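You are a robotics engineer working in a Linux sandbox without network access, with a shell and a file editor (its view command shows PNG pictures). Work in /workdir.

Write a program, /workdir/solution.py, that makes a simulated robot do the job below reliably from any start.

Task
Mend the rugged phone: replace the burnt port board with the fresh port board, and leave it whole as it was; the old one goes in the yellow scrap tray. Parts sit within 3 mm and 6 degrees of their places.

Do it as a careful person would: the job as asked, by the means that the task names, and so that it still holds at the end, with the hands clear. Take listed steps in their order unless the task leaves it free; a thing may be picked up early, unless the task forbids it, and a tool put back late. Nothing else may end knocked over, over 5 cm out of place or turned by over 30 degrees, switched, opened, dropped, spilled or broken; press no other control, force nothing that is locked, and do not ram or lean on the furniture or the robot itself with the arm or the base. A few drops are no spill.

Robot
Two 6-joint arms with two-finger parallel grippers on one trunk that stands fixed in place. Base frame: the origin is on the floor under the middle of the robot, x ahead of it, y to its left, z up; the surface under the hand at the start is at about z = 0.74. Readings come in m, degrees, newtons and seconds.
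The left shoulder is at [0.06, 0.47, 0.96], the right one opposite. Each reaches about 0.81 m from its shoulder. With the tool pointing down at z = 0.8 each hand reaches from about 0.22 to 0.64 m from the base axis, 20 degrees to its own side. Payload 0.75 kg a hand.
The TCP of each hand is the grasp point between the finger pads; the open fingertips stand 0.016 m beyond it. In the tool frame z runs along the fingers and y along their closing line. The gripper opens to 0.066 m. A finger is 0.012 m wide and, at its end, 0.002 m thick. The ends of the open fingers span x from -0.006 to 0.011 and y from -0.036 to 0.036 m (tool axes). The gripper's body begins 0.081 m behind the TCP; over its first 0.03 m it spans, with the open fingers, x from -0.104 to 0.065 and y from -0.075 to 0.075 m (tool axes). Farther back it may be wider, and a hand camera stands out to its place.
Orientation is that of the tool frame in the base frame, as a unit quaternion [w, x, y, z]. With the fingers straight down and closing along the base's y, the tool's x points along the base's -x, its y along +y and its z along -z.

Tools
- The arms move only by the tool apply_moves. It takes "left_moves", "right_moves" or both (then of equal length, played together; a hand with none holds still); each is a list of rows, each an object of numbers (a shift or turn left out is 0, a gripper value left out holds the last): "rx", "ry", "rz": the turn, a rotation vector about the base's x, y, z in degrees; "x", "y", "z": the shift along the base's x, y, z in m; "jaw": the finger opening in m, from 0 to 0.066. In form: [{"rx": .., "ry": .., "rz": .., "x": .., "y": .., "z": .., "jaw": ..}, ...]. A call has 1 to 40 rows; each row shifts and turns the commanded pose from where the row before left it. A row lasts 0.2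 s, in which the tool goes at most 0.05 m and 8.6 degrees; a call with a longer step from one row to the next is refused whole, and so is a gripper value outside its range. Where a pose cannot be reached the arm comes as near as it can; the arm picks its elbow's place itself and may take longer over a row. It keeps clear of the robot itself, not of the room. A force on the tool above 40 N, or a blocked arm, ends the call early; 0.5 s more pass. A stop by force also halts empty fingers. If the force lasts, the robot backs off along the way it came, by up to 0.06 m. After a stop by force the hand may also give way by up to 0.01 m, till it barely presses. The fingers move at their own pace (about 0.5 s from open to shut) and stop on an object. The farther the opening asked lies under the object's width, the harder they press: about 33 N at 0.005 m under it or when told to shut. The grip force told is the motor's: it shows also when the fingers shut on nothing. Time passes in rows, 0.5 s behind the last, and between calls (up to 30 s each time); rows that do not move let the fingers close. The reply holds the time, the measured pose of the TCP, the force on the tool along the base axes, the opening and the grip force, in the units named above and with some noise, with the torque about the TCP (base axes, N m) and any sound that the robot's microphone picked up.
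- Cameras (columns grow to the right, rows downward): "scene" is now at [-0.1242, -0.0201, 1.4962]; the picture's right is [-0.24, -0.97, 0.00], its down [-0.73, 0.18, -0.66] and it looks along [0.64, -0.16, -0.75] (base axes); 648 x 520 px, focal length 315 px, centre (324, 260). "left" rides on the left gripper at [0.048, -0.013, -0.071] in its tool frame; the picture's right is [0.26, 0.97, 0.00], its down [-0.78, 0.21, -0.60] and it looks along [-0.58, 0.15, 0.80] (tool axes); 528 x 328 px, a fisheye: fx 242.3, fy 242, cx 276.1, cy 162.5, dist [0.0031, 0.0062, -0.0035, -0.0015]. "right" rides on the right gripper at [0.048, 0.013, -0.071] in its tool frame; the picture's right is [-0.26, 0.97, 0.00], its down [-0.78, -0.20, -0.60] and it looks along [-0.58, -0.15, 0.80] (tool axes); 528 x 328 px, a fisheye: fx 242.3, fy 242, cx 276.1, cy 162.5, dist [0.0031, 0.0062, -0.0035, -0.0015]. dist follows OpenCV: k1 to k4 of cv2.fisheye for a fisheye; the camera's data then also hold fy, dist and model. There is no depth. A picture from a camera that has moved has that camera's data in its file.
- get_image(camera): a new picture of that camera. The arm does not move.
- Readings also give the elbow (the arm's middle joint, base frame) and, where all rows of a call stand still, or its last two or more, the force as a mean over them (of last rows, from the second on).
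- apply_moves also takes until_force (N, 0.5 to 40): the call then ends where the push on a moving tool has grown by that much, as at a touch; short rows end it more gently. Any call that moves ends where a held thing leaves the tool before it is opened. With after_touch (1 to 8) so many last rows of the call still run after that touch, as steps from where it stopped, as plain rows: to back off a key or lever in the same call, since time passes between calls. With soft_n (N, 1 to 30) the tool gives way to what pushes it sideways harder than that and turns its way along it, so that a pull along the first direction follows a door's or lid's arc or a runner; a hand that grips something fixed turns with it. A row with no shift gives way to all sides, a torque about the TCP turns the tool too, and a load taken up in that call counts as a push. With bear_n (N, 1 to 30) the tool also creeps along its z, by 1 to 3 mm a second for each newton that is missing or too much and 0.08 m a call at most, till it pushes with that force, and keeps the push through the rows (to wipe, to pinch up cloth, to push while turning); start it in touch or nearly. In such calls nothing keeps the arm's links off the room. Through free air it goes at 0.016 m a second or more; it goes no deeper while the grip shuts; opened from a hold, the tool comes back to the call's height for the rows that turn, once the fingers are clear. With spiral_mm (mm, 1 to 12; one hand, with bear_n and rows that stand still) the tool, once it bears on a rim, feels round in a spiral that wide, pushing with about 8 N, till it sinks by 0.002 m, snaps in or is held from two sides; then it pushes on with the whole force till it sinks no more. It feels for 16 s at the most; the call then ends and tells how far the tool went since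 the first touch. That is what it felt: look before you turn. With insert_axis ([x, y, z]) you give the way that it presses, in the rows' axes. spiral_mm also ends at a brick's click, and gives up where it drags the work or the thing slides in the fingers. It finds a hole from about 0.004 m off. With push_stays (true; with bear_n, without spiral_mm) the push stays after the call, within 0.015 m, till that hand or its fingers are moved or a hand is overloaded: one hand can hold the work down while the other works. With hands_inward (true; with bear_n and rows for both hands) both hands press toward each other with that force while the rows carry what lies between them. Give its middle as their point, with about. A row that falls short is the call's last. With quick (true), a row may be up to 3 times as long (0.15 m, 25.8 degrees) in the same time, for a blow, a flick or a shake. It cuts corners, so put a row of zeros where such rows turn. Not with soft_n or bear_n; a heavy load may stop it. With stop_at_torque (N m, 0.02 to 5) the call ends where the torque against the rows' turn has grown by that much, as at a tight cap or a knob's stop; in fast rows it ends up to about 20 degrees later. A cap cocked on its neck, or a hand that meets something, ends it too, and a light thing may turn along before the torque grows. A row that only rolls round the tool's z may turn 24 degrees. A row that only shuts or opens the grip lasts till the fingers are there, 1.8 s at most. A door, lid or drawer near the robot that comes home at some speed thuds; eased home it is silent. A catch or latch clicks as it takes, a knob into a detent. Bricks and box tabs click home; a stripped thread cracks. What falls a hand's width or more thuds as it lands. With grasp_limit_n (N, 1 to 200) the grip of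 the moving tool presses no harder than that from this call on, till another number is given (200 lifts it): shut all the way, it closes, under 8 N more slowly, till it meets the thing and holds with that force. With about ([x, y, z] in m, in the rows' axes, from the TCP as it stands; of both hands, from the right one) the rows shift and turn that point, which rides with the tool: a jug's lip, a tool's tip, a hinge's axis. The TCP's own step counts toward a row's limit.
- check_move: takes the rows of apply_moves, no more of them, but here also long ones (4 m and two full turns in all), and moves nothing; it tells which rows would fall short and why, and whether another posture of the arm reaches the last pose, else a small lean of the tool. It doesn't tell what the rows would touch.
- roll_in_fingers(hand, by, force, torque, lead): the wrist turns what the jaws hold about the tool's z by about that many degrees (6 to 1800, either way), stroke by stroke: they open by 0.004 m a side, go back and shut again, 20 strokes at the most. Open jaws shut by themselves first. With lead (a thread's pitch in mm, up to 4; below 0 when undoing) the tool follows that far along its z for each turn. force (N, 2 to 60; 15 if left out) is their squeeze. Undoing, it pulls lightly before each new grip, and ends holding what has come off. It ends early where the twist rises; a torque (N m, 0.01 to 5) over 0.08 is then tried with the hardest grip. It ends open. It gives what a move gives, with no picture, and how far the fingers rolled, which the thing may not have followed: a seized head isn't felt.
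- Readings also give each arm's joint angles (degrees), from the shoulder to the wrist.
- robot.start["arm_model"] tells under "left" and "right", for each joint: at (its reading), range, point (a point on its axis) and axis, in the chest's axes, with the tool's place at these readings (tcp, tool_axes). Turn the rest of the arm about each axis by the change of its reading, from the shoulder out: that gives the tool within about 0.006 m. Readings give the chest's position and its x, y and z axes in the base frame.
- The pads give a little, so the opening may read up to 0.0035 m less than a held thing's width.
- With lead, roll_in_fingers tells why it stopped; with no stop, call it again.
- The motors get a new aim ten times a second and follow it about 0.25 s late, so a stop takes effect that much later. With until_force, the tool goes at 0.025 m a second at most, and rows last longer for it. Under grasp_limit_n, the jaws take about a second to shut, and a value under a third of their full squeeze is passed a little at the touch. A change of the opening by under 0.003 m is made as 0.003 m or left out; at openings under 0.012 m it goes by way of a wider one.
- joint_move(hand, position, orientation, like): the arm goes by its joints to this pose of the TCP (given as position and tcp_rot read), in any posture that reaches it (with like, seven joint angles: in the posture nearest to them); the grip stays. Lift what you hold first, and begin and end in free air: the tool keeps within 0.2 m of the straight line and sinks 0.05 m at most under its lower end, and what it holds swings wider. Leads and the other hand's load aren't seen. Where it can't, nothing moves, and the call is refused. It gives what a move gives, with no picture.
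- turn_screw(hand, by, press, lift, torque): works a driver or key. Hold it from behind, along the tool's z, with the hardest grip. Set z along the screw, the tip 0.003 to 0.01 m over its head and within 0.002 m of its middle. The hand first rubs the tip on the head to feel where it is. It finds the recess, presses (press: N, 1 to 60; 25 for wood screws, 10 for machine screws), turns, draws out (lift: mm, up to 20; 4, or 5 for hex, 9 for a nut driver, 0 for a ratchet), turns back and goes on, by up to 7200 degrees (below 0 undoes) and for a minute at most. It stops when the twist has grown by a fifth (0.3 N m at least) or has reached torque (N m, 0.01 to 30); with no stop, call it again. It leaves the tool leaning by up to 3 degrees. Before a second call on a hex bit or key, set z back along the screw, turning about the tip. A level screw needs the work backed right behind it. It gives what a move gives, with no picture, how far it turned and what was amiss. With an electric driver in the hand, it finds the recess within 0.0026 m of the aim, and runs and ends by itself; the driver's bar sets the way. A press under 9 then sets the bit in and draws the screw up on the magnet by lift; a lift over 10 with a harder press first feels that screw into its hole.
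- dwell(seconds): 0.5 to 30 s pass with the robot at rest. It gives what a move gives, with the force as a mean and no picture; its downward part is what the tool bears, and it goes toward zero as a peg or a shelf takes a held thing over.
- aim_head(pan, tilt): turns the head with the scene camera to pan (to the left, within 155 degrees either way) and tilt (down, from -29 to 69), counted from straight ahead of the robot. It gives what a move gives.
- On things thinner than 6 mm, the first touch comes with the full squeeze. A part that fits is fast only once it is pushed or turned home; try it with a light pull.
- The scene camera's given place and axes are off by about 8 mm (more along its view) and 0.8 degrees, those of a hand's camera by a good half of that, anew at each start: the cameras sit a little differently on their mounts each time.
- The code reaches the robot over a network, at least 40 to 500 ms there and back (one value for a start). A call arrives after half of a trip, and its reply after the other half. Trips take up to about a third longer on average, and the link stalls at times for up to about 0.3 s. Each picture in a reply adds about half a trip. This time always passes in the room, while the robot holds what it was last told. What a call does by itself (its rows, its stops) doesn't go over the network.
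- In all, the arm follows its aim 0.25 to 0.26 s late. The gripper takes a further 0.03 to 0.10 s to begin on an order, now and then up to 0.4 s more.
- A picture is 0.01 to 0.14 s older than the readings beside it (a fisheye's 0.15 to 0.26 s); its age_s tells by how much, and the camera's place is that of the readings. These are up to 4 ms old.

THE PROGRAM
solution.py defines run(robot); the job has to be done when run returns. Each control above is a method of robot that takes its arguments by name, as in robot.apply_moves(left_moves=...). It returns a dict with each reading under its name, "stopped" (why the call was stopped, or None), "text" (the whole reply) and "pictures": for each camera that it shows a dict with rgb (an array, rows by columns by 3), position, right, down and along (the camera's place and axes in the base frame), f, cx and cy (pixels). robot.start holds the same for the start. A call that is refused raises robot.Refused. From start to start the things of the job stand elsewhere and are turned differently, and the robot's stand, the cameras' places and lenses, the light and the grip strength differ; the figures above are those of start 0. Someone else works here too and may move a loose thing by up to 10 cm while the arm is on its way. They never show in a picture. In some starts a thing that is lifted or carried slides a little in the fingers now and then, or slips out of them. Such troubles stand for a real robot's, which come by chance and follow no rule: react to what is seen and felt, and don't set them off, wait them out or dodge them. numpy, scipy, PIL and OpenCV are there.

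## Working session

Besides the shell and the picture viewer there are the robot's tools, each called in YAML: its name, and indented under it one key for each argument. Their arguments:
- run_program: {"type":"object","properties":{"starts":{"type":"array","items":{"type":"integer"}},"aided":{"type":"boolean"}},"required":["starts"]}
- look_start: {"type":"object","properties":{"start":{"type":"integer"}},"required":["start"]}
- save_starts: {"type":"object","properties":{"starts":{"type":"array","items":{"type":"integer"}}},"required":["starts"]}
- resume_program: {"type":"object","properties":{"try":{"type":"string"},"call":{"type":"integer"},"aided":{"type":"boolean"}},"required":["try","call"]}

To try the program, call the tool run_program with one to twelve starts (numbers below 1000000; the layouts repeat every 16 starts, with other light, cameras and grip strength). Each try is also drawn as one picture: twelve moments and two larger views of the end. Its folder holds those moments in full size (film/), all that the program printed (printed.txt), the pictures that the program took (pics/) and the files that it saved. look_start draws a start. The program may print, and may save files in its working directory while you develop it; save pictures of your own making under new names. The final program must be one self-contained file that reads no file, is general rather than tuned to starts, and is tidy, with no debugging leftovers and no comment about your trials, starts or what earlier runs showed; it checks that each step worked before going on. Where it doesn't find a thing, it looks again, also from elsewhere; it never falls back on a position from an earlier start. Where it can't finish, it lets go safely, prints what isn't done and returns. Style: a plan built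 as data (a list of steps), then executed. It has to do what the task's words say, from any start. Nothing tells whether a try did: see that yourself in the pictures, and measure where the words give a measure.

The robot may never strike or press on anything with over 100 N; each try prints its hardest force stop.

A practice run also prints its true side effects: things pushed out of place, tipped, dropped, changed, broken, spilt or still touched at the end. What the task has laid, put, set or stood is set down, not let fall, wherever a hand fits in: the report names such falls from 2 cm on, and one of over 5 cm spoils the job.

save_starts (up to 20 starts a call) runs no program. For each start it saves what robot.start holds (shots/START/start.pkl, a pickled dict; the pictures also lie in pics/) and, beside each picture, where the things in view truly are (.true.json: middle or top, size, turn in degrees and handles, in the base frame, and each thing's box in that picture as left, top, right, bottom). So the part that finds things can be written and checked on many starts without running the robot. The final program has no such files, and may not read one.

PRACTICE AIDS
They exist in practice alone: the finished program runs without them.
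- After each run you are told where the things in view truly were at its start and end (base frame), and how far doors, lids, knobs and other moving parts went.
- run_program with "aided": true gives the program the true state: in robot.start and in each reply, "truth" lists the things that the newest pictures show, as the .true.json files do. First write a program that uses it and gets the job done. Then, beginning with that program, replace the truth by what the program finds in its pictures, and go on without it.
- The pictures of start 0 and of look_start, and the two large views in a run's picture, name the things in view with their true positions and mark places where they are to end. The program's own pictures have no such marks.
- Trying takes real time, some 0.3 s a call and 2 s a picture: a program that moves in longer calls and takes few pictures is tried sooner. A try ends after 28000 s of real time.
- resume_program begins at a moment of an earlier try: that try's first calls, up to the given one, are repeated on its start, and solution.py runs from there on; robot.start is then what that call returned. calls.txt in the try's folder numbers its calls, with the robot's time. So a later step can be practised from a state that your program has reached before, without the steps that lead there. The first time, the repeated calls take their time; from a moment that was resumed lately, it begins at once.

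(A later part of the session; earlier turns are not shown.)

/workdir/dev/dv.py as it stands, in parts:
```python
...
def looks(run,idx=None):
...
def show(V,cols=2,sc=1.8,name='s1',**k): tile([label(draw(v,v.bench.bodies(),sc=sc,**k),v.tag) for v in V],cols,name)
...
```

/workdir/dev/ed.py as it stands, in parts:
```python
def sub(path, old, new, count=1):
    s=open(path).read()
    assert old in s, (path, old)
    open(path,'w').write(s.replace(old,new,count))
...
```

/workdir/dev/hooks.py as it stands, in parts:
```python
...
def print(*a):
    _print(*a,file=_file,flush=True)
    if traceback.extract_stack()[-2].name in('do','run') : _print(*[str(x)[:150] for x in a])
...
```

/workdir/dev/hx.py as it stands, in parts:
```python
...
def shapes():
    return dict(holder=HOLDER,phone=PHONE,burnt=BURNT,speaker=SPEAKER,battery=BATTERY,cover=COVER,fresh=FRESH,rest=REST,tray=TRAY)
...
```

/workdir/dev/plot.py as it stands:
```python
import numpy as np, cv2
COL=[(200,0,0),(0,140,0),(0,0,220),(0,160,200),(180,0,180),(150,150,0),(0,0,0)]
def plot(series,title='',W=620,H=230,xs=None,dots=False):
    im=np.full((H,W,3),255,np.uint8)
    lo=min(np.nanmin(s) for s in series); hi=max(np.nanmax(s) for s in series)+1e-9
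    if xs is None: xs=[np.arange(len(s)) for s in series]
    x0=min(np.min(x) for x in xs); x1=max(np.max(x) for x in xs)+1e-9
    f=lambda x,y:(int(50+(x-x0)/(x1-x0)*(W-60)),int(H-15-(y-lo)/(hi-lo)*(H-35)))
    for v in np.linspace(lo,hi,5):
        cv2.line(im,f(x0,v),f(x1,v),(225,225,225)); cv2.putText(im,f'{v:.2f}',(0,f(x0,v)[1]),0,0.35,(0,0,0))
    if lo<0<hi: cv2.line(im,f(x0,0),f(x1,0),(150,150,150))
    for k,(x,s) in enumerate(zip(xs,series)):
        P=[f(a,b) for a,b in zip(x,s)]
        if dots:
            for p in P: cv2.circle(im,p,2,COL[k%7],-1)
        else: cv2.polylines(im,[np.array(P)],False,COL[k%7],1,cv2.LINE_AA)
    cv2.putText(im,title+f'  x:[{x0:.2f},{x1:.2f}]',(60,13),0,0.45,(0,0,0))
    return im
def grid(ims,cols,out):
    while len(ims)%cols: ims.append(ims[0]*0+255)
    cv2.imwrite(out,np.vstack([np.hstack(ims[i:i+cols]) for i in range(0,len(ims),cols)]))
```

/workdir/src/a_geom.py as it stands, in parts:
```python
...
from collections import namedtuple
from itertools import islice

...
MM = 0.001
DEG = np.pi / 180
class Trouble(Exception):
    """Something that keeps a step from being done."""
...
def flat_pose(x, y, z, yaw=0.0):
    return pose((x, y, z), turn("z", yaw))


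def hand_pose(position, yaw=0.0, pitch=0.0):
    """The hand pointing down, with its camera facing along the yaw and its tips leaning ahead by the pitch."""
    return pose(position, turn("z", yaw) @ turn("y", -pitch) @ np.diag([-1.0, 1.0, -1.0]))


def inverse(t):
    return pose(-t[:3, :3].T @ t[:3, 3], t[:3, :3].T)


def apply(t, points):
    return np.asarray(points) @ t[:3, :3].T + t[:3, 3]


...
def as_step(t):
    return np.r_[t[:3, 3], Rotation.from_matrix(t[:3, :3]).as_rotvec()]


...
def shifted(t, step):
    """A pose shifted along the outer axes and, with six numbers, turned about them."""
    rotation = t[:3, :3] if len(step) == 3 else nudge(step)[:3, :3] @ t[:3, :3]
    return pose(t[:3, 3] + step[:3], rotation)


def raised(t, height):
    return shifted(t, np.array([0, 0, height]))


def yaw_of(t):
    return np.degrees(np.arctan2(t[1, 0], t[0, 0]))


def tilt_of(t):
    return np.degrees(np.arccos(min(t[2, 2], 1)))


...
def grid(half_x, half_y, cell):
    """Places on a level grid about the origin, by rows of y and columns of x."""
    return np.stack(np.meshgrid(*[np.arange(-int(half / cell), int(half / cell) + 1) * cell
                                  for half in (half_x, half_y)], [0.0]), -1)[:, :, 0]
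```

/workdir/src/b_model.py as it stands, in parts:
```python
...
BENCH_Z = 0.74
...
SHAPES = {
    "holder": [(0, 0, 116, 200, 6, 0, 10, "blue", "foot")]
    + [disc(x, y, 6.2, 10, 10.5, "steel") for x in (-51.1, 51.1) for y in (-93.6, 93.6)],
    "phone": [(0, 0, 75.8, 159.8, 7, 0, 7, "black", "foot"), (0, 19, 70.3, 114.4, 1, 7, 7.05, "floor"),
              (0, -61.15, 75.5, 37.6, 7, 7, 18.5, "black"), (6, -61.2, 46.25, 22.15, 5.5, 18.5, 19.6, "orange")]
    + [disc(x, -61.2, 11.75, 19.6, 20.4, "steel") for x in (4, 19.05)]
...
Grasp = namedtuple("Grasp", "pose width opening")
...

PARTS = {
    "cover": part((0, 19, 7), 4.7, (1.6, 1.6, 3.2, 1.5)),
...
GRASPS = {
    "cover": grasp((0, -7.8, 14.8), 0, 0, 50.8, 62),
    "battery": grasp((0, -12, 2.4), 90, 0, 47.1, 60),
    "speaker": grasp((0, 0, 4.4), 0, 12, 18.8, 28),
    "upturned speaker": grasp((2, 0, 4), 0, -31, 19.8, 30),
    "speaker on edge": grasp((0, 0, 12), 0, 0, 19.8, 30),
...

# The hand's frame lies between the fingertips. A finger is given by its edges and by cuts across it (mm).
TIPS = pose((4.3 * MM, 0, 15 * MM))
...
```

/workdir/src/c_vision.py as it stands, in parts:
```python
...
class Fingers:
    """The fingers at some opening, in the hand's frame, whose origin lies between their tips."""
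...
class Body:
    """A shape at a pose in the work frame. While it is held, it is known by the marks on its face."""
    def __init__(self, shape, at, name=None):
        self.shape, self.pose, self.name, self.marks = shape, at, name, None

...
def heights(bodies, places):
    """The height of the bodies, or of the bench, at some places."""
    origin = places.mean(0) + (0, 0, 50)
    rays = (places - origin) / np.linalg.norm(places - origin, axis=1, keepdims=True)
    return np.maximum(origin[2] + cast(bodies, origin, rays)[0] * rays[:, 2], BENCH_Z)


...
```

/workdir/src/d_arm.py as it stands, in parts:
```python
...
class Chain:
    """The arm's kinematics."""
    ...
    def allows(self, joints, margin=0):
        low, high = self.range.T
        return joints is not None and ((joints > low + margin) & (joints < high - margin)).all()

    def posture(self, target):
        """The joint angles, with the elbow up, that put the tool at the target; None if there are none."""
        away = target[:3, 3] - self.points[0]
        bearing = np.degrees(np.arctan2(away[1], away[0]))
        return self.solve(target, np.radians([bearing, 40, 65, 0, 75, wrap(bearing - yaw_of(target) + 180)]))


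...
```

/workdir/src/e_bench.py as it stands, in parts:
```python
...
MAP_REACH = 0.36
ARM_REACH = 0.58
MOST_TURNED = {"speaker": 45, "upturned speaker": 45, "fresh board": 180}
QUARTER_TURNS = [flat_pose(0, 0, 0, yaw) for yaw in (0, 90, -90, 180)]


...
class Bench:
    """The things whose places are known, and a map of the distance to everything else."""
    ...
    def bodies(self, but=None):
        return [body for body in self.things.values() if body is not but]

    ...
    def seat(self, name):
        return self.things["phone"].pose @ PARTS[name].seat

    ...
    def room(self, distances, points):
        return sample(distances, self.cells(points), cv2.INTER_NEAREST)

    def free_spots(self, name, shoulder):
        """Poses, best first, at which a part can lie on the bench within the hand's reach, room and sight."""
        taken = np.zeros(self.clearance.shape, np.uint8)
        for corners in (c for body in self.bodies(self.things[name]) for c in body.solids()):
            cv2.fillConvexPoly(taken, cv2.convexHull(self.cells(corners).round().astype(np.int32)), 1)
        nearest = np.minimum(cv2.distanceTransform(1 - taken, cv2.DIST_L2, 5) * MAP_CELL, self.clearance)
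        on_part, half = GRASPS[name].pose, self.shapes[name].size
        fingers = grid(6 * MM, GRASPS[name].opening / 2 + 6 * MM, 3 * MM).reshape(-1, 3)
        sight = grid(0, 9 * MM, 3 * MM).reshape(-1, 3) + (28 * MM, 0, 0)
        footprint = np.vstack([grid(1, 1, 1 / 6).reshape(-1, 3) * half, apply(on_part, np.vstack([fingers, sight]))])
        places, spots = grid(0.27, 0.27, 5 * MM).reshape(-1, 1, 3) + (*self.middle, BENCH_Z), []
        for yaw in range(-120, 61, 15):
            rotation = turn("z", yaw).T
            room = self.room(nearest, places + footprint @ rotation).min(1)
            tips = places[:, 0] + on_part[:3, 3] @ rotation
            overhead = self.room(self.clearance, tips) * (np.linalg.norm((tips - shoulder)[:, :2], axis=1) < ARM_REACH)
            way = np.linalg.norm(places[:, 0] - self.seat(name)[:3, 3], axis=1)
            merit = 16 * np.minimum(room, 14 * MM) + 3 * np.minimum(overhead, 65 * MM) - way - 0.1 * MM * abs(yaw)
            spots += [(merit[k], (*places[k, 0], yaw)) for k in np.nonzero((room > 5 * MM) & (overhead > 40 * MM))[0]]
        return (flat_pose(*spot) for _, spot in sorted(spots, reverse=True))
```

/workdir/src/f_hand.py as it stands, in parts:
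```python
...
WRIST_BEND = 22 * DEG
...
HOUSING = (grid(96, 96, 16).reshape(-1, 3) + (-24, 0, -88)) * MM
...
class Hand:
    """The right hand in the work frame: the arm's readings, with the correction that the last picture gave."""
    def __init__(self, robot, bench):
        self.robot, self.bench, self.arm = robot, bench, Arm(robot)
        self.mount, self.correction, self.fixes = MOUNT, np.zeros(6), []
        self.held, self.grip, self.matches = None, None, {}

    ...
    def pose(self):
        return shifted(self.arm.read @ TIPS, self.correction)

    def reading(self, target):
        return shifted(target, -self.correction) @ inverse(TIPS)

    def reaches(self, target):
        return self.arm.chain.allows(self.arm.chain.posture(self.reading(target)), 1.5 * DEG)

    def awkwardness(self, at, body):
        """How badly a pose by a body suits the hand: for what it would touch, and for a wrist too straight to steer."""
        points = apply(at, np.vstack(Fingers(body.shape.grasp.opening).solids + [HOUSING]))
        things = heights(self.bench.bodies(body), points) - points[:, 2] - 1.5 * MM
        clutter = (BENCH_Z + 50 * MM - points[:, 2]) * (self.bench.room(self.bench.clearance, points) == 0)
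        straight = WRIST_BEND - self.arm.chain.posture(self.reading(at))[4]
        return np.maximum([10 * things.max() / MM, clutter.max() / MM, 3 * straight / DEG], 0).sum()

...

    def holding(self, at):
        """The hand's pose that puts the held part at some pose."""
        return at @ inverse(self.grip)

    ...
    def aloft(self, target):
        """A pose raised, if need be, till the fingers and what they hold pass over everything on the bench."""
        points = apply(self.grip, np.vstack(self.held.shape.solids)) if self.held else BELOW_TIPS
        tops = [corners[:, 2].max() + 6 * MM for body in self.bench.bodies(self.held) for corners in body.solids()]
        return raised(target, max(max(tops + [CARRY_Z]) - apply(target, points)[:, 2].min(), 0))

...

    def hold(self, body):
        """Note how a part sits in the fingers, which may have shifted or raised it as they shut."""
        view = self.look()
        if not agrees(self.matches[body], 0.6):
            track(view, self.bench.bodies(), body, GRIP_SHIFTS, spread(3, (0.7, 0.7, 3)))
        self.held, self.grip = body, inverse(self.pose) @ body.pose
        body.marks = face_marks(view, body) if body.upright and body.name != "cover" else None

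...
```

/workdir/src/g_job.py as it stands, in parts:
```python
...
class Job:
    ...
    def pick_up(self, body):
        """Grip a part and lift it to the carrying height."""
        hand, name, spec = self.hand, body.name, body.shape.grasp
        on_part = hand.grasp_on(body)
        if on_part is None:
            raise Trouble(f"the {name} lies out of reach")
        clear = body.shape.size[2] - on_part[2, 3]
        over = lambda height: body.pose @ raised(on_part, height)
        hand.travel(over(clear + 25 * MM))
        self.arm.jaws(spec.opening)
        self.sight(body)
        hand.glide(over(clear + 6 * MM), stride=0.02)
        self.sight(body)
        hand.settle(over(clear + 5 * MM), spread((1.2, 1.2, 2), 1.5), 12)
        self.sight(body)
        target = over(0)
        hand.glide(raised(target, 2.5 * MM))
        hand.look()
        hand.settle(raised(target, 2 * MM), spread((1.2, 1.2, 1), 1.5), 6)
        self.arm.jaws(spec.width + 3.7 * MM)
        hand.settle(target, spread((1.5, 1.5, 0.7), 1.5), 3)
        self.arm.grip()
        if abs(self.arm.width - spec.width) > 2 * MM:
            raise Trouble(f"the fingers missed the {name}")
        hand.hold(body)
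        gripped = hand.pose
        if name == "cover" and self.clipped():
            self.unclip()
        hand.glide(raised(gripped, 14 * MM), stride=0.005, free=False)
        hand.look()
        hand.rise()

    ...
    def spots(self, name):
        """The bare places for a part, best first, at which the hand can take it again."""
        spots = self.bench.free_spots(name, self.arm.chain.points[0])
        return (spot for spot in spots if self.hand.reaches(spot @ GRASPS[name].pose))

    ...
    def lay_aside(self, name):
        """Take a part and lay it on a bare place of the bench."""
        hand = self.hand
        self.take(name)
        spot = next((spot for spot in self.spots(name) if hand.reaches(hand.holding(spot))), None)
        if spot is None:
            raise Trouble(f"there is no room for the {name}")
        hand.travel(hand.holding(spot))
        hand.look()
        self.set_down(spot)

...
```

```bash
cd /workdir && cat dev/dv.py dev/ed.py && cat > /tmp/reach.py <<'E'
exec(open('/workdir/dev/dv.py').read())
import glob
np.set_printoptions(precision=3,suppress=True,linewidth=200)
D=pickle.load(open('/workdir/runs/061_start100/looks.pkl','rb'))
ch=Chain({'arm_model':D['model'],'chest position':[0,0,0.96]})
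print(np.degrees(ch.range), ch.points[0])
for bearing in (50,):
  for pitch in (0,12,22,32,42,52):
    row=[]
    for off in (0,30,45,60,90):
        best=0
        for r in np.arange(0.5,0.8,0.005):
            p=ch.points[0][:2]+r*np.array([np.cos(np.radians(bearing)),np.sin(np.radians(bearing))])
            if all(ch.allows(ch.posture(hand_pose((*p,z),bearing-off,pitch)@inverse(TIPS)),1.5*DEG) for z in (0.744,0.789)): best=r
        row.append(round(best,3))
    print(pitch,row)
for run in sorted(glob.glob('/workdir/runs/06[12]_*'),key=lambda r:int(r.split('start')[1])%16):
    D=pickle.load(open(run+'/looks.pkl','rb')); LL=D['looks']
    L=[l for l in LL if l['held']=='fresh board'][0]
    print(run[-12:],int(run.split('start')[1])%16,end=' ')
    for n in ('cover','battery','speaker'):
        at=L['things'][n][0]; tips=(at@GRASPS[n].pose)[:3,3]
        print(n,at[:2,3],round(yaw_of(at)),'%.3f'%np.linalg.norm((tips-ch.points[0])[:2]),end=' | ')
    print()
E
python3 /tmp/reach.py
```

```text
import os,sys,pickle,glob,time; sys.path.insert(0,'/workdir/dev')
from plot import *
for f in ('a_geom','b_model','c_vision','d_arm','e_bench','f_hand'): exec(open(f'{os.environ.get("SRC","/workdir/src")}/{f}.py').read())
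np.set_printoptions(precision=3, suppress=True, linewidth=170)
def draw(view,bodies,sc=2,crop=None,dots=True,gamma=1.0,flip=True):
    im=(255*(view.rgb[...,::-1]/255.)**gamma).astype(np.uint8)
    im=cv2.resize(im,None,fx=sc,fy=sc,interpolation=cv2.INTER_CUBIC)
    if dots:
      for b in bodies:
        e=edges_of(view,b,bodies); e.find(2); er=e.errors()
        for p,w,r in zip(e.pixels,e.weights,er):
            cv2.circle(im,tuple((((p+0.5)*sc-0.5)*16).round().astype(int)),14,(0,255,0) if w>0 and abs(r)<0.7 else (0,255,255) if w>0 and abs(r)<1.2 else (255,0,255),-1,cv2.LINE_AA,4)
    if crop is not None:
        x0,y0,x1,y1=[int(c*sc) for c in crop]; im=im[y0:y1,x0:x1]
    return np.ascontiguousarray(im[::-1,::-1]) if flip else im
def ortho(view,T,xr,yr,z,res=0.15,gamma=1.0,step=10):
    xs=np.arange(xr[0],xr[1],res); ys=np.arange(yr[1],yr[0],-res)
    X,Y=np.meshgrid(xs,ys); P=apply(T,np.stack([X,Y,X*0+z],-1)*MM)
    im=sample(view.rgb,view.project(P),cv2.INTER_CUBIC)[...,::-1]
    im=np.ascontiguousarray((255*(im/255.)**gamma).astype(np.uint8))
    for x in range(int(np.ceil(xr[0]/step))*step,int(xr[1]),step):
        u=int(round((x-xr[0])/res)); cv2.putText(im,str(x),(u+2,12),0,0.4,(0,255,255)); cv2.line(im,(u,0),(u,8),(0,255,255))
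        for y in range(int(np.ceil(yr[0]/step))*step,int(yr[1]),step):
            v=int(round((yr[1]-y)/res)); cv2.putText(im,str(y),(2,v-2),0,0.4,(0,255,255)); cv2.drawMarker(im,(u,v),(0,255,255),0,5)
    return im
def logviews(path):
    out=[]; last=None
    for tag,r,c in pickle.load(open(path,'rb')):
        if 'right_position' in r: last=r
        if 'pictures' in r and 'right' in r['pictures'] and 'right_position' not in r:
            v=View(r['pictures']['right']); v.read=last; v.tag=tag; v.truth=r.get('truth'); out.append(v)
    return out
from scipy.optimize import least_squares
def bundle(V,build,P,free,reaches=(8,5,3,2,2),verbose=True):
    """build(P,counts)-> {name:(blocks)}; each view has .scene(P)-> list of (name,pose). Fits P[free] and camera poses."""
    for reach in reaches:
        S={n:Shape(b) for n,b in build(P).items()}
        obs=[]
        for v in V:
            names=[n for n,_ in v.scene(P)]; B=[Body(S[n],T) for n,T in v.scene(P)]
            if not getattr(v,'fixed',False): fit(v,B,{v:spread(20,6)},(reach,))
            o=[]
            for b in B:
                e=Edges(v,b,B); e.find(v,reach); o.append(e)
            obs.append(o)
        def res(P,poses):
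            S2={n:Shape(b,counts=S[n].counts) for n,b in build(P).items()}
            out=[]
            for v,o,T in zip(V,obs,poses):
                Ti=inverse(T)
                out.append(np.concatenate([((v.pixels(apply(Ti@Tb,S2[n].points[e.index]))-e.targets)*e.normals).sum(1) for (n,Tb),e in zip(v.scene(P),o)]))
            return out
        w0=[np.concatenate([e.weights for e in o]) for o in obs]
        for width in (reach,reach/2,max(reach/3,.7),max(reach/4,.5)):
            poses=[v.pose for v in V]; r0=res(P,poses); JP=[]
            for k in free:
                Q=dict(P); Q[k]+=0.01; JP.append([(a-b)/0.01 for a,b in zip(res(Q,poses),r0)])
            JC=[]
            for k in range(6):
                d=np.zeros(6); d[k]=1e-5; JC.append([(a-b)/1e-5 for a,b in zip(res(P,[T@nudge(d) for T in poses]),r0)])
            n=len(free); N=n+6*len(V); H=np.diag(np.r_[np.full(n,0.3),np.tile(spread(20,6)**-2.,len(V))]); g=np.zeros(N)
            for i,v in enumerate(V):
                J=np.array([j[i] for j in JP]+[j[i]*(0 if getattr(v,'fixed',False) else 1) for j in JC]).T; w=w0[i]/(1+(r0[i]/width)**2)**2; ix=np.r_[np.arange(n),n+6*i+np.arange(6)]
                H[np.ix_(ix,ix)]+=J.T@(J*w[:,None]); g[ix]+=J.T@(w*r0[i])
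            d=-np.linalg.solve(H,g)
            for k,x in zip(free,d): P[k]+=x
            for i,v in enumerate(V): v.pose=v.pose@nudge(d[n+6*i:n+6*i+6])
        r=np.concatenate(r0); w=np.concatenate(w0)>0
        if verbose: print('reach',reach,'median',np.median(abs(r[w])).round(3),'inl',((abs(r)<0.7)&w).mean().round(3))
    sd=np.sqrt(np.diag(np.linalg.inv(H)))
    print(', '.join(f'{k}={P[k]:.2f}±{s:.2f}' for k,s in zip(free,sd)))
    return P
def bodies_of(v,build,P):
    S={n:Shape(b) for n,b in build(P).items()}; return [Body(S[n],T) for n,T in v.scene(P)]
def zoom(rgb,box,sc,gamma=0.5,step=20):
    x0,y0,x1,y1=box
    im=(255*(rgb[y0:y1,x0:x1,::-1]/255.)**gamma).astype(np.uint8); im=cv2.resize(im,None,fx=sc,fy=sc,interpolation=cv2.INTER_CUBIC)
    for x in range(-(-x0//step)*step,x1,step):
        u=int((x-x0+0.5)*sc); cv2.putText(im,str(x),(u+2,12),0,0.4,(0,255,255))
        for y in range(-(-y0//step)*step,y1,step):
            v=int((y-y0+0.5)*sc); cv2.putText(im,str(y),(2,v-2),0,0.4,(0,255,255)); cv2.drawMarker(im,(u,v),(0,255,255),0,5)
    return im
SH={n:Shape(n) for n in SHAPES}
def looks(run,idx=None):
    out=[]; D=pickle.load(open(glob.glob(f'/workdir/runs/{run}_*/looks.pkl')[0] if len(run)<=3 else f'/workdir/runs/{run}/looks.pkl','rb'))
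    for i,L in enumerate(D['looks']):
        if idx is not None and i not in idx and i-len(D['looks']) not in idx: continue
        pic=dict(L['pic']); pic['rgb']=cv2.imdecode(pic['rgb'],1)
        v=View(pic); v.pose=L['pose']; v.L=L; v.D=D; v.tag=f"{run} L{i} {L['tag']}"; v.i=i
        v.hand=shifted(L['read']@TIPS,L['correction']); v.hide(Body(Fingers(L['width']),v.hand).solids())
        b=v.bench=Bench(); b.clearance,b.middle=D['clearance'],L['middle']
        for n,(at,d) in L['things'].items(): b.things[n]=Body(b.shapes[d if isinstance(d,str) else n],at,n)
        out.append(v)
    return out
def show(V,cols=2,sc=1.8,name='s1',**k): tile([label(draw(v,v.bench.bodies(),sc=sc,**k),v.tag) for v in V],cols,name)
def tile(ims,cols,name='s1'):
    H=max(i.shape[0] for i in ims); W=max(i.shape[1] for i in ims)
    ims=[cv2.copyMakeBorder(i,0,H-i.shape[0],0,W-i.shape[1],0) for i in ims]
    while len(ims)%cols: ims.append(ims[0]*0)
    cv2.imwrite(f'/workdir/pics/{name}.png',np.vstack([np.hstack(ims[i:i+cols]) for i in range(0,len(ims),cols)]))
def label(im,t): cv2.putText(im,str(t),(4,16),0,0.55,(255,255,0),1); return im
KEY={'fresh board':'fresh port board','burnt board':'burnt port board','speaker':'speaker module','battery':'large battery','cover':'orange back cover','phone':'rugged phone','tray':'yellow scrap tray','board rest':'board rest'}
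def truth_of(v,name,V=()):
    for u in [v,*V]:
        for t in u.L['truth'] or []:
            if t['name']==KEY[name] and 'centre' in t: return t
def sub(path, old, new, count=1):
    s=open(path).read()
    assert old in s, (path, old)
    open(path,'w').write(s.replace(old,new,count))
A,B,C,D,E,F,G=[f'/workdir/src/{n}.py' for n in 'a_geom b_model c_vision d_arm e_bench f_hand g_job'.split()]
[[-175.  175.]
 [-104.   66.]
 [  28.  178.]
 [-175.  175.]
 [   6.  126.]
 [-175.  175.]] [ 0.06  -0.47   0.912]
0 [np.float64(0.58), np.float64(0.58), np.float64(0.58), np.float64(0.58), np.float64(0.585)]
12 [np.float64(0.625), np.float64(0.615), np.float64(0.61), np.float64(0.6), np.float64(0.58)]
22 [np.float64(0.655), np.float64(0.645), np.float64(0.63), np.float64(0.615), np.float64(0.575)]
32 [np.float64(0.685), np.float64(0.665), np.float64(0.645), np.float64(0.62), np.float64(0.565)]
42 [np.float64(0.705), np.float64(0.68), np.float64(0.655), np.float64(0.62), np.float64(0.545)]
52 [0, np.float64(0.69), np.float64(0.655), np.float64(0.615), np.float64(0.525)]
062_start112 0 cover [ 0.603 -0.258] -29 0.577 | battery [ 0.469 -0.278] -75 0.440 | speaker [ 0.417 -0.107] 0 0.509 | 
062_start113 1 cover [ 0.508 -0.289] -90 0.476 | battery [ 0.396 -0.295] 0 0.374 | speaker [ 0.422 -0.105] 30 0.514 | 
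062_start114 2 cover [ 0.602 -0.259] -30 0.576 | battery [ 0.424 -0.269] 30 0.416 | speaker [ 0.417 -0.084] 15 0.526 | 
062_start115 3 cover [ 0.436 -0.153] -90 0.485 | battery [ 0.599 -0.323] -75 0.546 | speaker [ 0.518 -0.313] 0 0.485 | 
061_start100 4 cover [ 0.387 -0.107] -90 0.484 | battery [ 0.606 -0.256] -16 0.579 | speaker [ 0.436 -0.038] 0 0.573 | 
062_start116 4 cover [ 0.602 -0.256] -30 0.577 | battery [ 0.372 -0.11 ] -90 0.469 | speaker [ 0.418 -0.016] 60 0.578 | 
062_start117 5 cover [ 0.602 -0.254] -29 0.577 | battery [ 0.469 -0.279] -74 0.440 | speaker [ 0.42  -0.069] 0 0.538 | 
061_start101 5 cover [ 0.498 -0.305] -90 0.461 | battery [ 0.373 -0.13 ] -75 0.452 | speaker [ 0.417 -0.04 ] -30 0.559 | 
061_start102 6 cover [ 0.604 -0.255] -31 0.579 | battery [ 0.378 -0.105] -90 0.477 | speaker [ 0.418 -0.055] 15 0.549 | 
062_start118 6 cover [ 0.598 -0.25 ] -31 0.575 | battery [ 0.372 -0.11 ] -90 0.469 | speaker [ 0.416 -0.059] 0 0.543 | 
061_start103 7 cover [ 0.497 -0.278] -89 0.470 | battery [ 0.38  -0.102] -90 0.480 | speaker [ 0.411 -0.046] -75 0.550 | 
062_start119 7 cover [ 0.593 -0.263] -30 0.566 | battery [ 0.373 -0.113] -90 0.467 | speaker [ 0.403 -0.062] -75 0.533 | 
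062_start120 8 cover [ 0.603 -0.249] -31 0.580 | battery [ 0.473 -0.283] -75 0.441 | speaker [ 0.407 -0.008] 0 0.578 | 
061_start104 8 cover [ 0.504 -0.274] -90 0.479 | battery [ 0.614 -0.282] 1 0.582 | speaker [ 0.417 -0.118] 0 0.502 | 
061_start105 9 cover [ 0.603 -0.256] -15 0.579 | battery [ 0.408 -0.01 ] -75 0.568 | speaker [ 0.408 -0.14 ] 15 0.480 | 
062_start121 9 cover [ 0.602 -0.253] -27 0.578 | battery [0.412 0.002] -75 0.579 | speaker [ 0.412 -0.128] 15 0.491 | 
061_start106 10 cover [ 0.509 -0.288] -90 0.477 | battery [ 0.619 -0.296] -15 0.579 | speaker [ 0.424 -0.071] 0 0.540 | 
062_start122 10 cover [ 0.516 -0.294] -90 0.481 | battery [ 0.384 -0.297] -60 0.355 | speaker [ 0.428 -0.078] 0 0.538 | 
061_start107 11 cover [ 0.369 -0.018] -105 0.545 | battery [ 0.6   -0.244] -15 0.578 | speaker [ 0.415 -0.099] 0 0.513 | 
061_start108 12 cover [ 0.597 -0.261] -45 0.569 | battery [ 0.371 -0.108] -90 0.470 | speaker [ 0.413 -0.049] 45 0.549 | 
061_start109 13 cover [ 0.598 -0.276] 2 0.570 | battery [ 0.368 -0.17 ] -90 0.422 | speaker [ 0.401 -0.116] 15 0.492 | 
062_start110 14 cover [ 0.605 -0.262] -29 0.578 | battery [ 0.475 -0.287] -75 0.441 | speaker [ 0.418 -0.073] 0 0.535 | 
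/061_start95 15 cover [ 0.615 -0.3  ] -90 0.572 | battery [ 0.377 -0.112] -90 0.471 | speaker [ 0.513 -0.267] 0 0.496 | 
061_start111 15 cover [ 0.602 -0.253] -15 0.579 | battery [ 0.367 -0.119] -90 0.459 | speaker [ 0.416 -0.014] -30 0.579 | 
```

```bash
cd /workdir && cat > /tmp/v.py <<'E'
exec(open('/workdir/dev/dv.py').read())
V=looks('064_start2',[86,88,93,97]); show(V,sc=1.3)
v=V[1]; print(yaw_of(v.hand), tilt_of(v.hand), v.hand[:3,3], {n:b.pose[:3,3].round(3).tolist() for n,b in v.bench.things.items()})
E
python3 /tmp/v.py
```

```text
90.79358105144132 149.14511590528838 [ 0.433 -0.092  0.753] {'holder': [0.509, -0.132, 0.74], 'phone': [0.509, -0.133, 0.75], 'cover': [0.508, -0.289, 0.74], 'battery': [0.399, -0.275, 0.74], 'burnt board': [0.509, -0.071, 0.757], 'tray': [0.365, -0.164, 0.74], 'board rest': [0.363, -0.044, 0.74], 'fresh board': [0.363, -0.044, 0.752], 'speaker': [0.433, -0.089, 0.74]}
```

View /workdir/pics/s1.png

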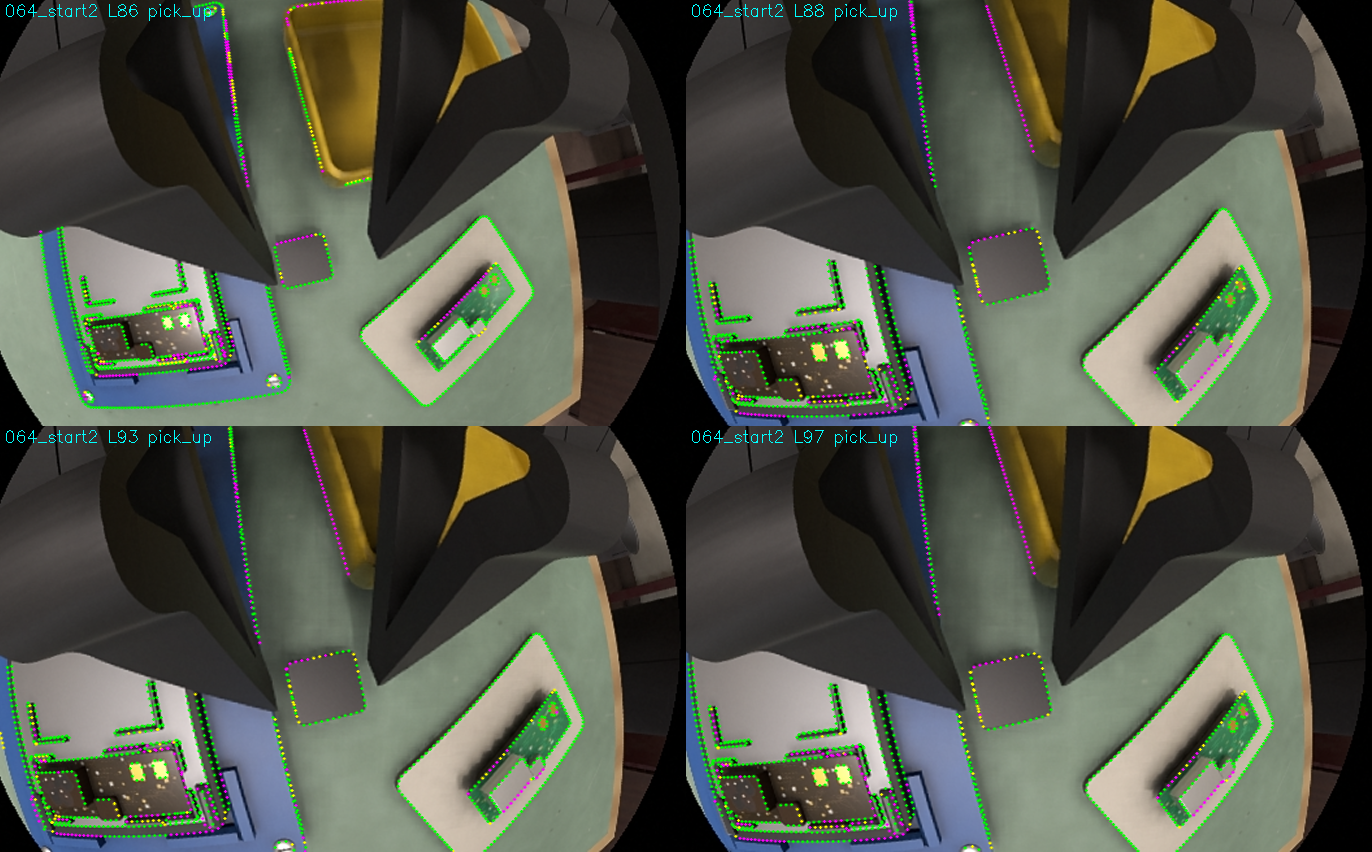

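```bash
cd /workdir && grep -n "grasp\b\|GRASPS\|grasp_on\|awkwardness\|QUARTER_TURNS\|Grasp" src/*.py | cut -c1-170
```

```text
src/b_model.py:79:Grasp = namedtuple("Grasp", "pose width opening")
src/b_model.py:87:def grasp(tips, yaw, pitch, width, opening):
src/b_model.py:89:    return Grasp(hand_pose(np.array(tips) * MM, yaw, pitch), width * MM, opening * MM)
src/b_model.py:100:GRASPS = {
src/b_model.py:101:    "cover": grasp((0, -7.8, 14.8), 0, 0, 50.8, 62),
src/b_model.py:102:    "battery": grasp((0, -12, 2.4), 90, 0, 47.1, 60),
src/b_model.py:103:    "speaker": grasp((0, 0, 4.4), 0, 12, 18.8, 28),
src/b_model.py:104:    "upturned speaker": grasp((2, 0, 4), 0, -31, 19.8, 30),
src/b_model.py:105:    "speaker on edge": grasp((0, 0, 12), 0, 0, 19.8, 30),
src/b_model.py:106:    "burnt board": grasp((13.4, -1.75, 3.6), 0, 16, 10.8, 19),
src/b_model.py:107:    "fresh board": grasp((13.4, -1.75, 3.6), 0, 16, 10.8, 19),
src/c_vision.py:111:        self.name, self.grasp, blocks = name, GRASPS.get(name), SHAPES[name]
src/e_bench.py:9:QUARTER_TURNS = [flat_pose(0, 0, 0, yaw) for yaw in (0, 90, -90, 180)]
src/e_bench.py:149:            for quarter in QUARTER_TURNS:
src/e_bench.py:207:        on_part, half = GRASPS[name].pose, self.shapes[name].size
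src/e_bench.py:208:        fingers = grid(6 * MM, GRASPS[name].opening / 2 + 6 * MM, 3 * MM).reshape(-1, 3)
src/f_hand.py:38:    def awkwardness(self, at, body):
src/f_hand.py:40:        points = apply(at, np.vstack(Fingers(body.shape.grasp.opening).solids + [HOUSING]))
src/f_hand.py:46:    def grasp_on(self, body):
src/f_hand.py:48:        quarters, grasps = QUARTER_TURNS if body.shape.name == "upturned speaker" else QUARTER_TURNS[:1], []
src/f_hand.py:50:            pitched = raised(body.shape.grasp.pose @ pose(rotation=turn("y", pitch)), abs(pitch) * DEG * 4 * MM)
src/f_hand.py:54:                    grasps.append((self.awkwardness(body.pose @ at, body) + abs(pitch) + 100 * useless, at))
src/f_hand.py:183:        if self.held and self.arm.width < self.held.shape.grasp.width - 4 * MM:
src/f_hand.py:192:        self.arm.jaws(body.shape.grasp.opening)
src/g_job.py:111:        on_part = hand.grasp_on(level)
src/g_job.py:146:        hand, name, spec = self.hand, body.name, body.shape.grasp
src/g_job.py:147:        on_part = hand.grasp_on(body)
src/g_job.py:222:        return (spot for spot in spots if self.hand.reaches(spot @ GRASPS[name].pose))
src/g_job.py:233:        at, spot = min(places, key=lambda place: hand.awkwardness(hand.holding(place[0]), body))
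src/g_job.py:277:        if askew or tilt_of(GRASPS[name].pose @ hand.grip) > 6:
```

```bash
cd /workdir && cat > /tmp/e1.py <<'EOF'
exec(open('/workdir/dev/ed.py').read())
sub(A,"from itertools import islice","from itertools import islice, product")
s=open(B).read()
sub(B,'Grasp = namedtuple("Grasp", "pose width opening")','Grasp = namedtuple("Grasp", "pose yaw width opening cost")')
sub(B,s[s.index("def grasp(tips"):s.index("PARTS = {")],'''def grasps(middle, pitch, sides, ahead=0, turning=35):
    """The ways to grip a shape, the usual one first: it costs something to pitch the hand otherwise, or to turn it.

    A pair of sides is given by the hand's yaw, the width between the fingers and their opening (mm, degrees).
    """
    ways = []
    for (yaw, width, opening), half, more in product(sides, (0, 180), range(-30, 31, 10)):
        tips = hand_pose(np.array([ahead, 0, 4 * abs(more) * DEG]) * MM, 0, pitch + more)
        at, cost = flat_pose(*np.array(middle) * MM, yaw + half) @ tips, turning * (yaw + half != sides[0][0])
        ways.append(Grasp(at, yaw + half, width * MM, opening * MM, cost + abs(more)))
    return sorted(ways, key=lambda grasp: grasp.cost)


''')
sub(B,s[s.index("GRASPS = {"):s.index("# The hand's frame lies")],'''GRASPS = {
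    "cover": grasps((0, -7.8, 14.8), 0, [(0, 50.8, 62), (90, 22.6, 34)]),
    "battery": grasps((0, -12, 2.4), 0, [(90, 47.1, 60)]),
    "speaker": grasps((0, 0, 4.4), 12, [(0, 18.8, 28), (90, 20.8, 30)]),
    "upturned speaker": grasps((0, 0, 4), -31, [(0, 19.8, 30), (90, 19.8, 30)], ahead=2, turning=0),
    "speaker on edge": grasps((0, 0, 12), 0, [(0, 19.8, 30)]),
    "burnt board": grasps((13.4, -1.75, 3.6), 16, [(0, 10.8, 19)]),
    "fresh board": grasps((13.4, -1.75, 3.6), 16, [(0, 10.8, 19)]),
}

''')
sub(C,"self.name, self.grasp, blocks = name, GRASPS.get(name), SHAPES[name]","self.name, self.grasps, blocks = name, GRASPS.get(name), SHAPES[name]")
sub(C,"self.shape, self.pose, self.name, self.marks = shape, at, name, None","self.shape, self.pose, self.name, self.marks, self.failed_yaws = shape, at, name, None, []")
s=open(F).read()
sub(F,s[s.index("    def awkwardness"):s.index("    def holding")],'''    def awkwardness(self, at, opening, body):
        """How badly a pose by a body suits the hand: for what it would touch, and for a wrist too straight to steer."""
        fingers = [np.linspace(solid[:4], solid[4:], 4).reshape(-1, 3) for solid in Fingers(opening).solids]
        points = apply(at, np.vstack(fingers + [HOUSING]))
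        things = heights(self.bench.bodies(body), points) - points[:, 2] - 1.5 * MM
        clutter = (BENCH_Z + 50 * MM - points[:, 2]) * (self.bench.room(self.bench.clearance, points) == 0)
        straight = WRIST_BEND - self.arm.chain.posture(self.reading(at))[4]
        return np.maximum([10 * things.max() / MM, clutter.max() / MM, 3 * straight / DEG], 0).sum()

    def grasp_on(self, body):
        """The way to grip a part: the usual one, unless that is out of reach, awkward or has failed; or None."""
        best, least = None, np.inf
        for grasp in body.shape.grasps:
            at, cost = body.pose @ grasp.pose, grasp.cost + 20 * body.failed_yaws.count(grasp.yaw)
            if cost < least and self.reaches(at) and self.reaches(raised(at, 45 * MM)):
                useless = body.upright and not self.reaches(self.aloft(self.bench.seat(body.name) @ grasp.pose))
                cost += self.awkwardness(at, grasp.opening, body) + 100 * useless
                best, least = (grasp, cost) if cost < least else (best, least)
        return best

''')
sub(F,"self.held, self.grip, self.matches = None, None, {}","self.held, self.grasp, self.grip, self.matches = None, None, None, {}")
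sub(F,"def hold(self, body):","def hold(self, body, grasp):")
sub(F,"self.held, self.grip = body, inverse(self.pose) @ body.pose\n","self.held, self.grasp, self.grip, body.failed_yaws = body, grasp, inverse(self.pose) @ body.pose, []\n")
sub(F,"self.held.shape.grasp.width","self.grasp.width")
sub(F,"body.shape.grasp.opening","self.grasp.opening")
sub(G,'''        on_part = hand.grasp_on(level)
        if on_part is None:
            return False
        over = hand.aloft(level.pose @ on_part)''','''        grasp = hand.grasp_on(level)
        if not grasp:
            return False
        over = hand.aloft(level.pose @ grasp.pose)''')
sub(G,'''        hand, name, spec = self.hand, body.name, body.shape.grasp
        on_part = hand.grasp_on(body)
        if on_part is None:
            raise Trouble(f"the {name} lies out of reach")
        clear = body.shape.size[2] - on_part[2, 3]
        over = lambda height: body.pose @ raised(on_part, height)
''','''        hand, name, grasp = self.hand, body.name, self.hand.grasp_on(body)
        if not grasp:
            raise Trouble(f"the {name} lies out of reach")
        body.failed_yaws.append(grasp.yaw)
        clear = body.shape.size[2] - grasp.pose[2, 3]
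        over = lambda height: body.pose @ raised(grasp.pose, height)
''')
sub(G,"spec.opening","grasp.opening"); sub(G,"spec.width","grasp.width",5)
sub(G,"hand.hold(body)","hand.hold(body, grasp)")
sub(G,"spot @ GRASPS[name].pose","spot @ GRASPS[name][0].pose")
sub(G,"hand.awkwardness(hand.holding(place[0]), body))","hand.awkwardness(hand.holding(place[0]), hand.grasp.opening, body))")
sub(G,"if askew or tilt_of(GRASPS[name].pose @ hand.grip) > 6:","if askew or abs(as_step(GRASPS[name][0].pose @ hand.grip)[3:]).max() > 6 * DEG:")
sub(G,'''        spot = next((spot for spot in self.spots(name) if hand.reaches(hand.holding(spot))), None)
        if spot is None:
            raise Trouble(f"there is no room for the {name}")
''','''        spots = list(islice((spot for spot in self.spots(name) if hand.reaches(hand.holding(spot))), 40))
        if not spots:
            raise Trouble(f"there is no room for the {name}")
        spot = min(spots, key=lambda spot: hand.awkwardness(hand.holding(spot), hand.grasp.opening, hand.held))
''')
sub(E,'''        on_part, half = GRASPS[name].pose, self.shapes[name].size
        fingers = grid(6 * MM, GRASPS[name].opening / 2 + 6 * MM, 3 * MM).reshape(-1, 3)''','''        on_part, half = GRASPS[name][0].pose, self.shapes[name].size
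        fingers = grid(6 * MM, GRASPS[name][0].opening / 2 + 6 * MM, 3 * MM).reshape(-1, 3)''')
sub(E,'''            overhead = self.room(self.clearance, tips) * (np.linalg.norm((tips - shoulder)[:, :2], axis=1) < ARM_REACH)
''','''            outward, heading = (tips - shoulder)[:, :2], (on_part[:3, 0] @ rotation)[:2]
            far = np.linalg.norm(outward, axis=1)
            overhead = self.room(self.clearance, tips) * (far < ARM_REACH)
            spare = ARM_REACH + PITCH_REACH * abs(outward @ heading) / far - far
''')
sub(E,'''            merit = 16 * np.minimum(room, 14 * MM) + 3 * np.minimum(overhead, 65 * MM) - way - 0.1 * MM * abs(yaw)
''','''            merit = 16 * np.minimum(room, 14 * MM) + 3 * np.minimum(overhead, 65 * MM) - way - 0.1 * MM * abs(yaw)
            merit += SPARE_W * np.minimum(spare, PITCH_REACH)
''')
sub(E,"ARM_REACH = 0.58\n","ARM_REACH = 0.58\nPITCH_REACH = 0.1\nSPARE_W = 2\n")
EOF
python3 /tmp/e1.py && cat > /tmp/cmp.py <<'E'
# grasp chosen at every logged pick_up
exec(open('/workdir/dev/dv.py').read())
from collections import Counter
def mk(D,L):
    class R: pass
    h=Hand.__new__(Hand); b=h.bench=Bench(); b.middle,b.clearance=L['middle'],D['clearance']
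    a=h.arm=R(); a.chain=Chain({'arm_model':D['model'],'chest position':[0,0,0.96]}); h.correction=L['correction']; h.held=None
    b.things={n:Body(b.shapes[d],at,n) for n,(at,d) in L['things'].items()}
    return h
if __name__=='__main__':
  C=Counter()
  for run in sorted(glob.glob('/workdir/runs/06[1234]_*')):
    D=pickle.load(open(run+'/looks.pkl','rb')); LL=D['looks']
    for i,L in enumerate(LL[1:],1):
        if L['held'] and not LL[i-1]['held']:
            P=LL[i-2]; h=mk(D,P)
            if L['held'] not in h.bench.things: continue
            body=h.bench.things[L['held']]; t=time.process_time(); g=h.grasp_on(body); t=time.process_time()-t
            was=as_step(body.shape.grasps[0].pose@L['grip'])[3:]/DEG
            if g is None: print(run[-12:],i,body.shape.name,None); continue
            aw=h.awkwardness(body.pose@g.pose,g.opening,body)
            C[(body.shape.name,g.yaw,g.cost)]+=1
            if g.cost or aw>0 or abs(was).max()>6: print(run[-12:],i,body.shape.name,g.yaw,g.cost,'aw %.1f'%aw,'was',was.round(),body.pose[:3,3].round(3),'%.2f s'%t)
  print(C)
E
python3 /tmp/cmp.py | cut -c1-400 | tail -70
```

```text
061_start100 79 battery 90 20 aw 0.0 was [-20.  -0.  -0.] [ 0.627 -0.158  0.74 ] 0.02 s
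061_start105 72 battery 90 0 aw 7.3 was [0. 0. 1.] [ 0.409 -0.009  0.74 ] 0.01 s
062_start121 72 battery 90 0 aw 3.6 was [-0. -0. -0.] [0.412 0.002 0.74 ] 0.01 s
/063_start12 116 upturned speaker 270 0 aw 0.0 was [-0.  0. 90.] [ 0.442 -0.002  0.74 ] 0.03 s
/063_start12 155 speaker 0 10 aw 0.0 was [ 0.  0. -0.] [ 0.419 -0.055  0.74 ] 0.02 s
/063_start12 166 battery 90 0 aw 0.0 was [-10.   0.  -0.] [ 0.595 -0.245  0.74 ] 0.01 s
/063_start15 18 cover 0 20 aw 0.0 was [ 0. 20. -0.] [ 0.57  -0.17   0.755] 0.03 s
s/063_start9 18 cover 0 10 aw 0.0 was [-0. 10. -0.] [ 0.575 -0.209  0.746] 0.02 s
s/063_start9 86 fresh board 0 10 aw 0.0 was [  0. -10.  -0.] [ 0.359 -0.062  0.748] 0.01 s
s/063_start9 127 battery 90 0 aw 7.3 was [-0. -0. -0.] [0.397 0.013 0.74 ] 0.01 s
s/064_start2 39 speaker 0 0 aw 0.0 was [  0. -12.   0.] [ 0.43  -0.087  0.74 ] 0.01 s
s/064_start2 50 upturned speaker 180 20 aw 0.0 was [ -32.    0. -177.] [ 0.663 -0.262  0.74 ] 0.09 s
s/064_start2 64 upturned speaker 0 10 aw 0.0 was [ 0. 10. -0.] [ 0.428 -0.09   0.74 ] 0.03 s
s/064_start7 39 speaker 0 0 aw 0.0 was [  0. -12.  -0.] [ 0.423 -0.067  0.74 ] 0.01 s
s/064_start7 49 upturned speaker 180 20 aw 0.0 was [ 16.  -0. 179.] [ 0.441 -0.032  0.74 ] 0.05 s
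s/064_start7 63 upturned speaker 180 0 aw 0.0 was [  0.  -0. 180.] [ 0.441 -0.064  0.74 ] 0.01 s
s/064_start7 101 speaker 0 0 aw 0.0 was [  0. -12.  -0.] [ 0.424 -0.069  0.74 ] 0.01 s
s/064_start7 121 speaker 0 0 aw 0.0 was [ -0. -12.  -0.] [ 0.423 -0.068  0.74 ] 0.01 s
s/064_start7 141 speaker 0 0 aw 0.0 was [  0. -12.  -0.] [ 0.423 -0.067  0.74 ] 0.01 s
s/064_start7 151 upturned speaker 0 10 aw 0.0 was [-0. 10. -0.] [ 0.437 -0.297  0.74 ] 0.04 s
s/064_start7 165 upturned speaker 270 10 aw 0.0 was [-0. -0. 90.] [ 0.439 -0.065  0.74 ] 0.08 s
s/064_start7 206 speaker 0 0 aw 0.0 was [  0. -12.  -0.] [ 0.423 -0.068  0.74 ] 0.01 s
s/064_start7 216 upturned speaker 270 10 aw 0.0 was [ 8.  8. 90.] [ 0.435 -0.071  0.74 ] 0.08 s
Counter({('speaker', 0, 0): 75, ('battery', 90, 0): 74, ('cover', 0, 0): 67, ('fresh board', 0, 0): 33, ('burnt board', 0, 0): 28, ('speaker on edge', 0, 0): 4, ('upturned speaker', 180, 20): 2, ('upturned speaker', 0, 10): 2, ('upturned speaker', 270, 10): 2, ('battery', 90, 20): 1, ('upturned speaker', 270, 0): 1, ('speaker', 0, 10): 1, ('cover', 0, 20): 1, ('cover', 0, 10): 1, ('fresh board', 0
```

```bash
cd /workdir && cat > /tmp/sp.py <<'E'
__name__='x'
exec(open('/tmp/cmp.py').read())
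import sys
rng=np.random.default_rng(0)
moves=[(r*np.cos(a),r*np.sin(a),0) for r in (0.055,0.075,0.095) for a in np.arange(0,6.28,np.pi/12)]
def fails(h,name,usual):
    b=h.bench; body=b.things[name]; at=body.pose; n=bad=0
    half=body.shape.size
    foot=grid(1,1,1/4).reshape(-1,3)*(half+(3*MM,3*MM,0))
    for m in moves:
        p=shifted(at,np.array(m)); P=apply(p,foot)
        if (b.room(b.clearance,P)==0).mean()>0.1 or heights(b.bodies(body),P).max()>BENCH_Z+1e-4: continue
        n+=1
        ok=any(h.reaches(p@g.pose) and h.reaches(raised(p@g.pose,45*MM)) for g in body.shape.grasps if not usual or g.cost<35)
        bad+=not ok
    return bad,n
runs=sorted(glob.glob('/workdir/runs/06[12]_*'),key=lambda r:int(r.split('start')[1])%16)
for SPARE_W in map(float,sys.argv[1:]):
  tot={n:[] for n in ('cover','battery','speaker')}; old={n:[] for n in tot}; skipped=0
  for run in runs:
    D=pickle.load(open(run+'/looks.pkl','rb')); LL=D['looks']; L=[l for l in LL if l['held']=='cover'][0]; h=mk(D,L); b=h.bench; line=''
    for n in tot:
        h.grip=inverse(GRASPS[n][0].pose); body=b.things[n]
        S=list(islice((s for s in b.free_spots(n,h.arm.chain.points[0]) if h.reaches(h.holding(s))),40))
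        aw=[h.awkwardness(h.holding(s),GRASPS[n][0].opening,body) for s in S]; k=int(np.argmin(aw)); body.pose=S[k]
        line+=f' {n[:3]} {S[k][:2,3]} {yaw_of(S[k]):4.0f} k{k} aw{aw[k]:.0f}'
    b.things['fresh board'].pose=b.seat('fresh board')
    for n in tot:
        bad,c=fails(h,n,False); tot[n].append(bad/max(c,1)); line+=f' {bad}/{c}'
        if SPARE_W==0: bad,c=fails(h,n,True); old[n].append(bad/max(c,1))
    if len(sys.argv)==2: print(int(run.split('start')[1])%16,line)
  print(SPARE_W,{n:round(np.mean(v),3) for n,v in tot.items()},SPARE_W==0 and {n:round(np.mean(v),3) for n,v in old.items()})
E
(python3 /tmp/sp.py 0 1 > /tmp/o1 &  python3 /tmp/sp.py 2 4 > /tmp/o2; wait); cat /tmp/o1 /tmp/o2 | sed 's/np.float64//g'
```

```text
0.0 {'cover': (0.053), 'battery': (0.067), 'speaker': (0.0)} {'cover': (0.222), 'battery': (0.074), 'speaker': (0.107)}
1.0 {'cover': (0.0), 'battery': (0.016), 'speaker': (0.0)} False
2.0 {'cover': (0.0), 'battery': (0.0), 'speaker': (0.0)} False
4.0 {'cover': (0.0), 'battery': (0.0), 'speaker': (0.0)} False
```

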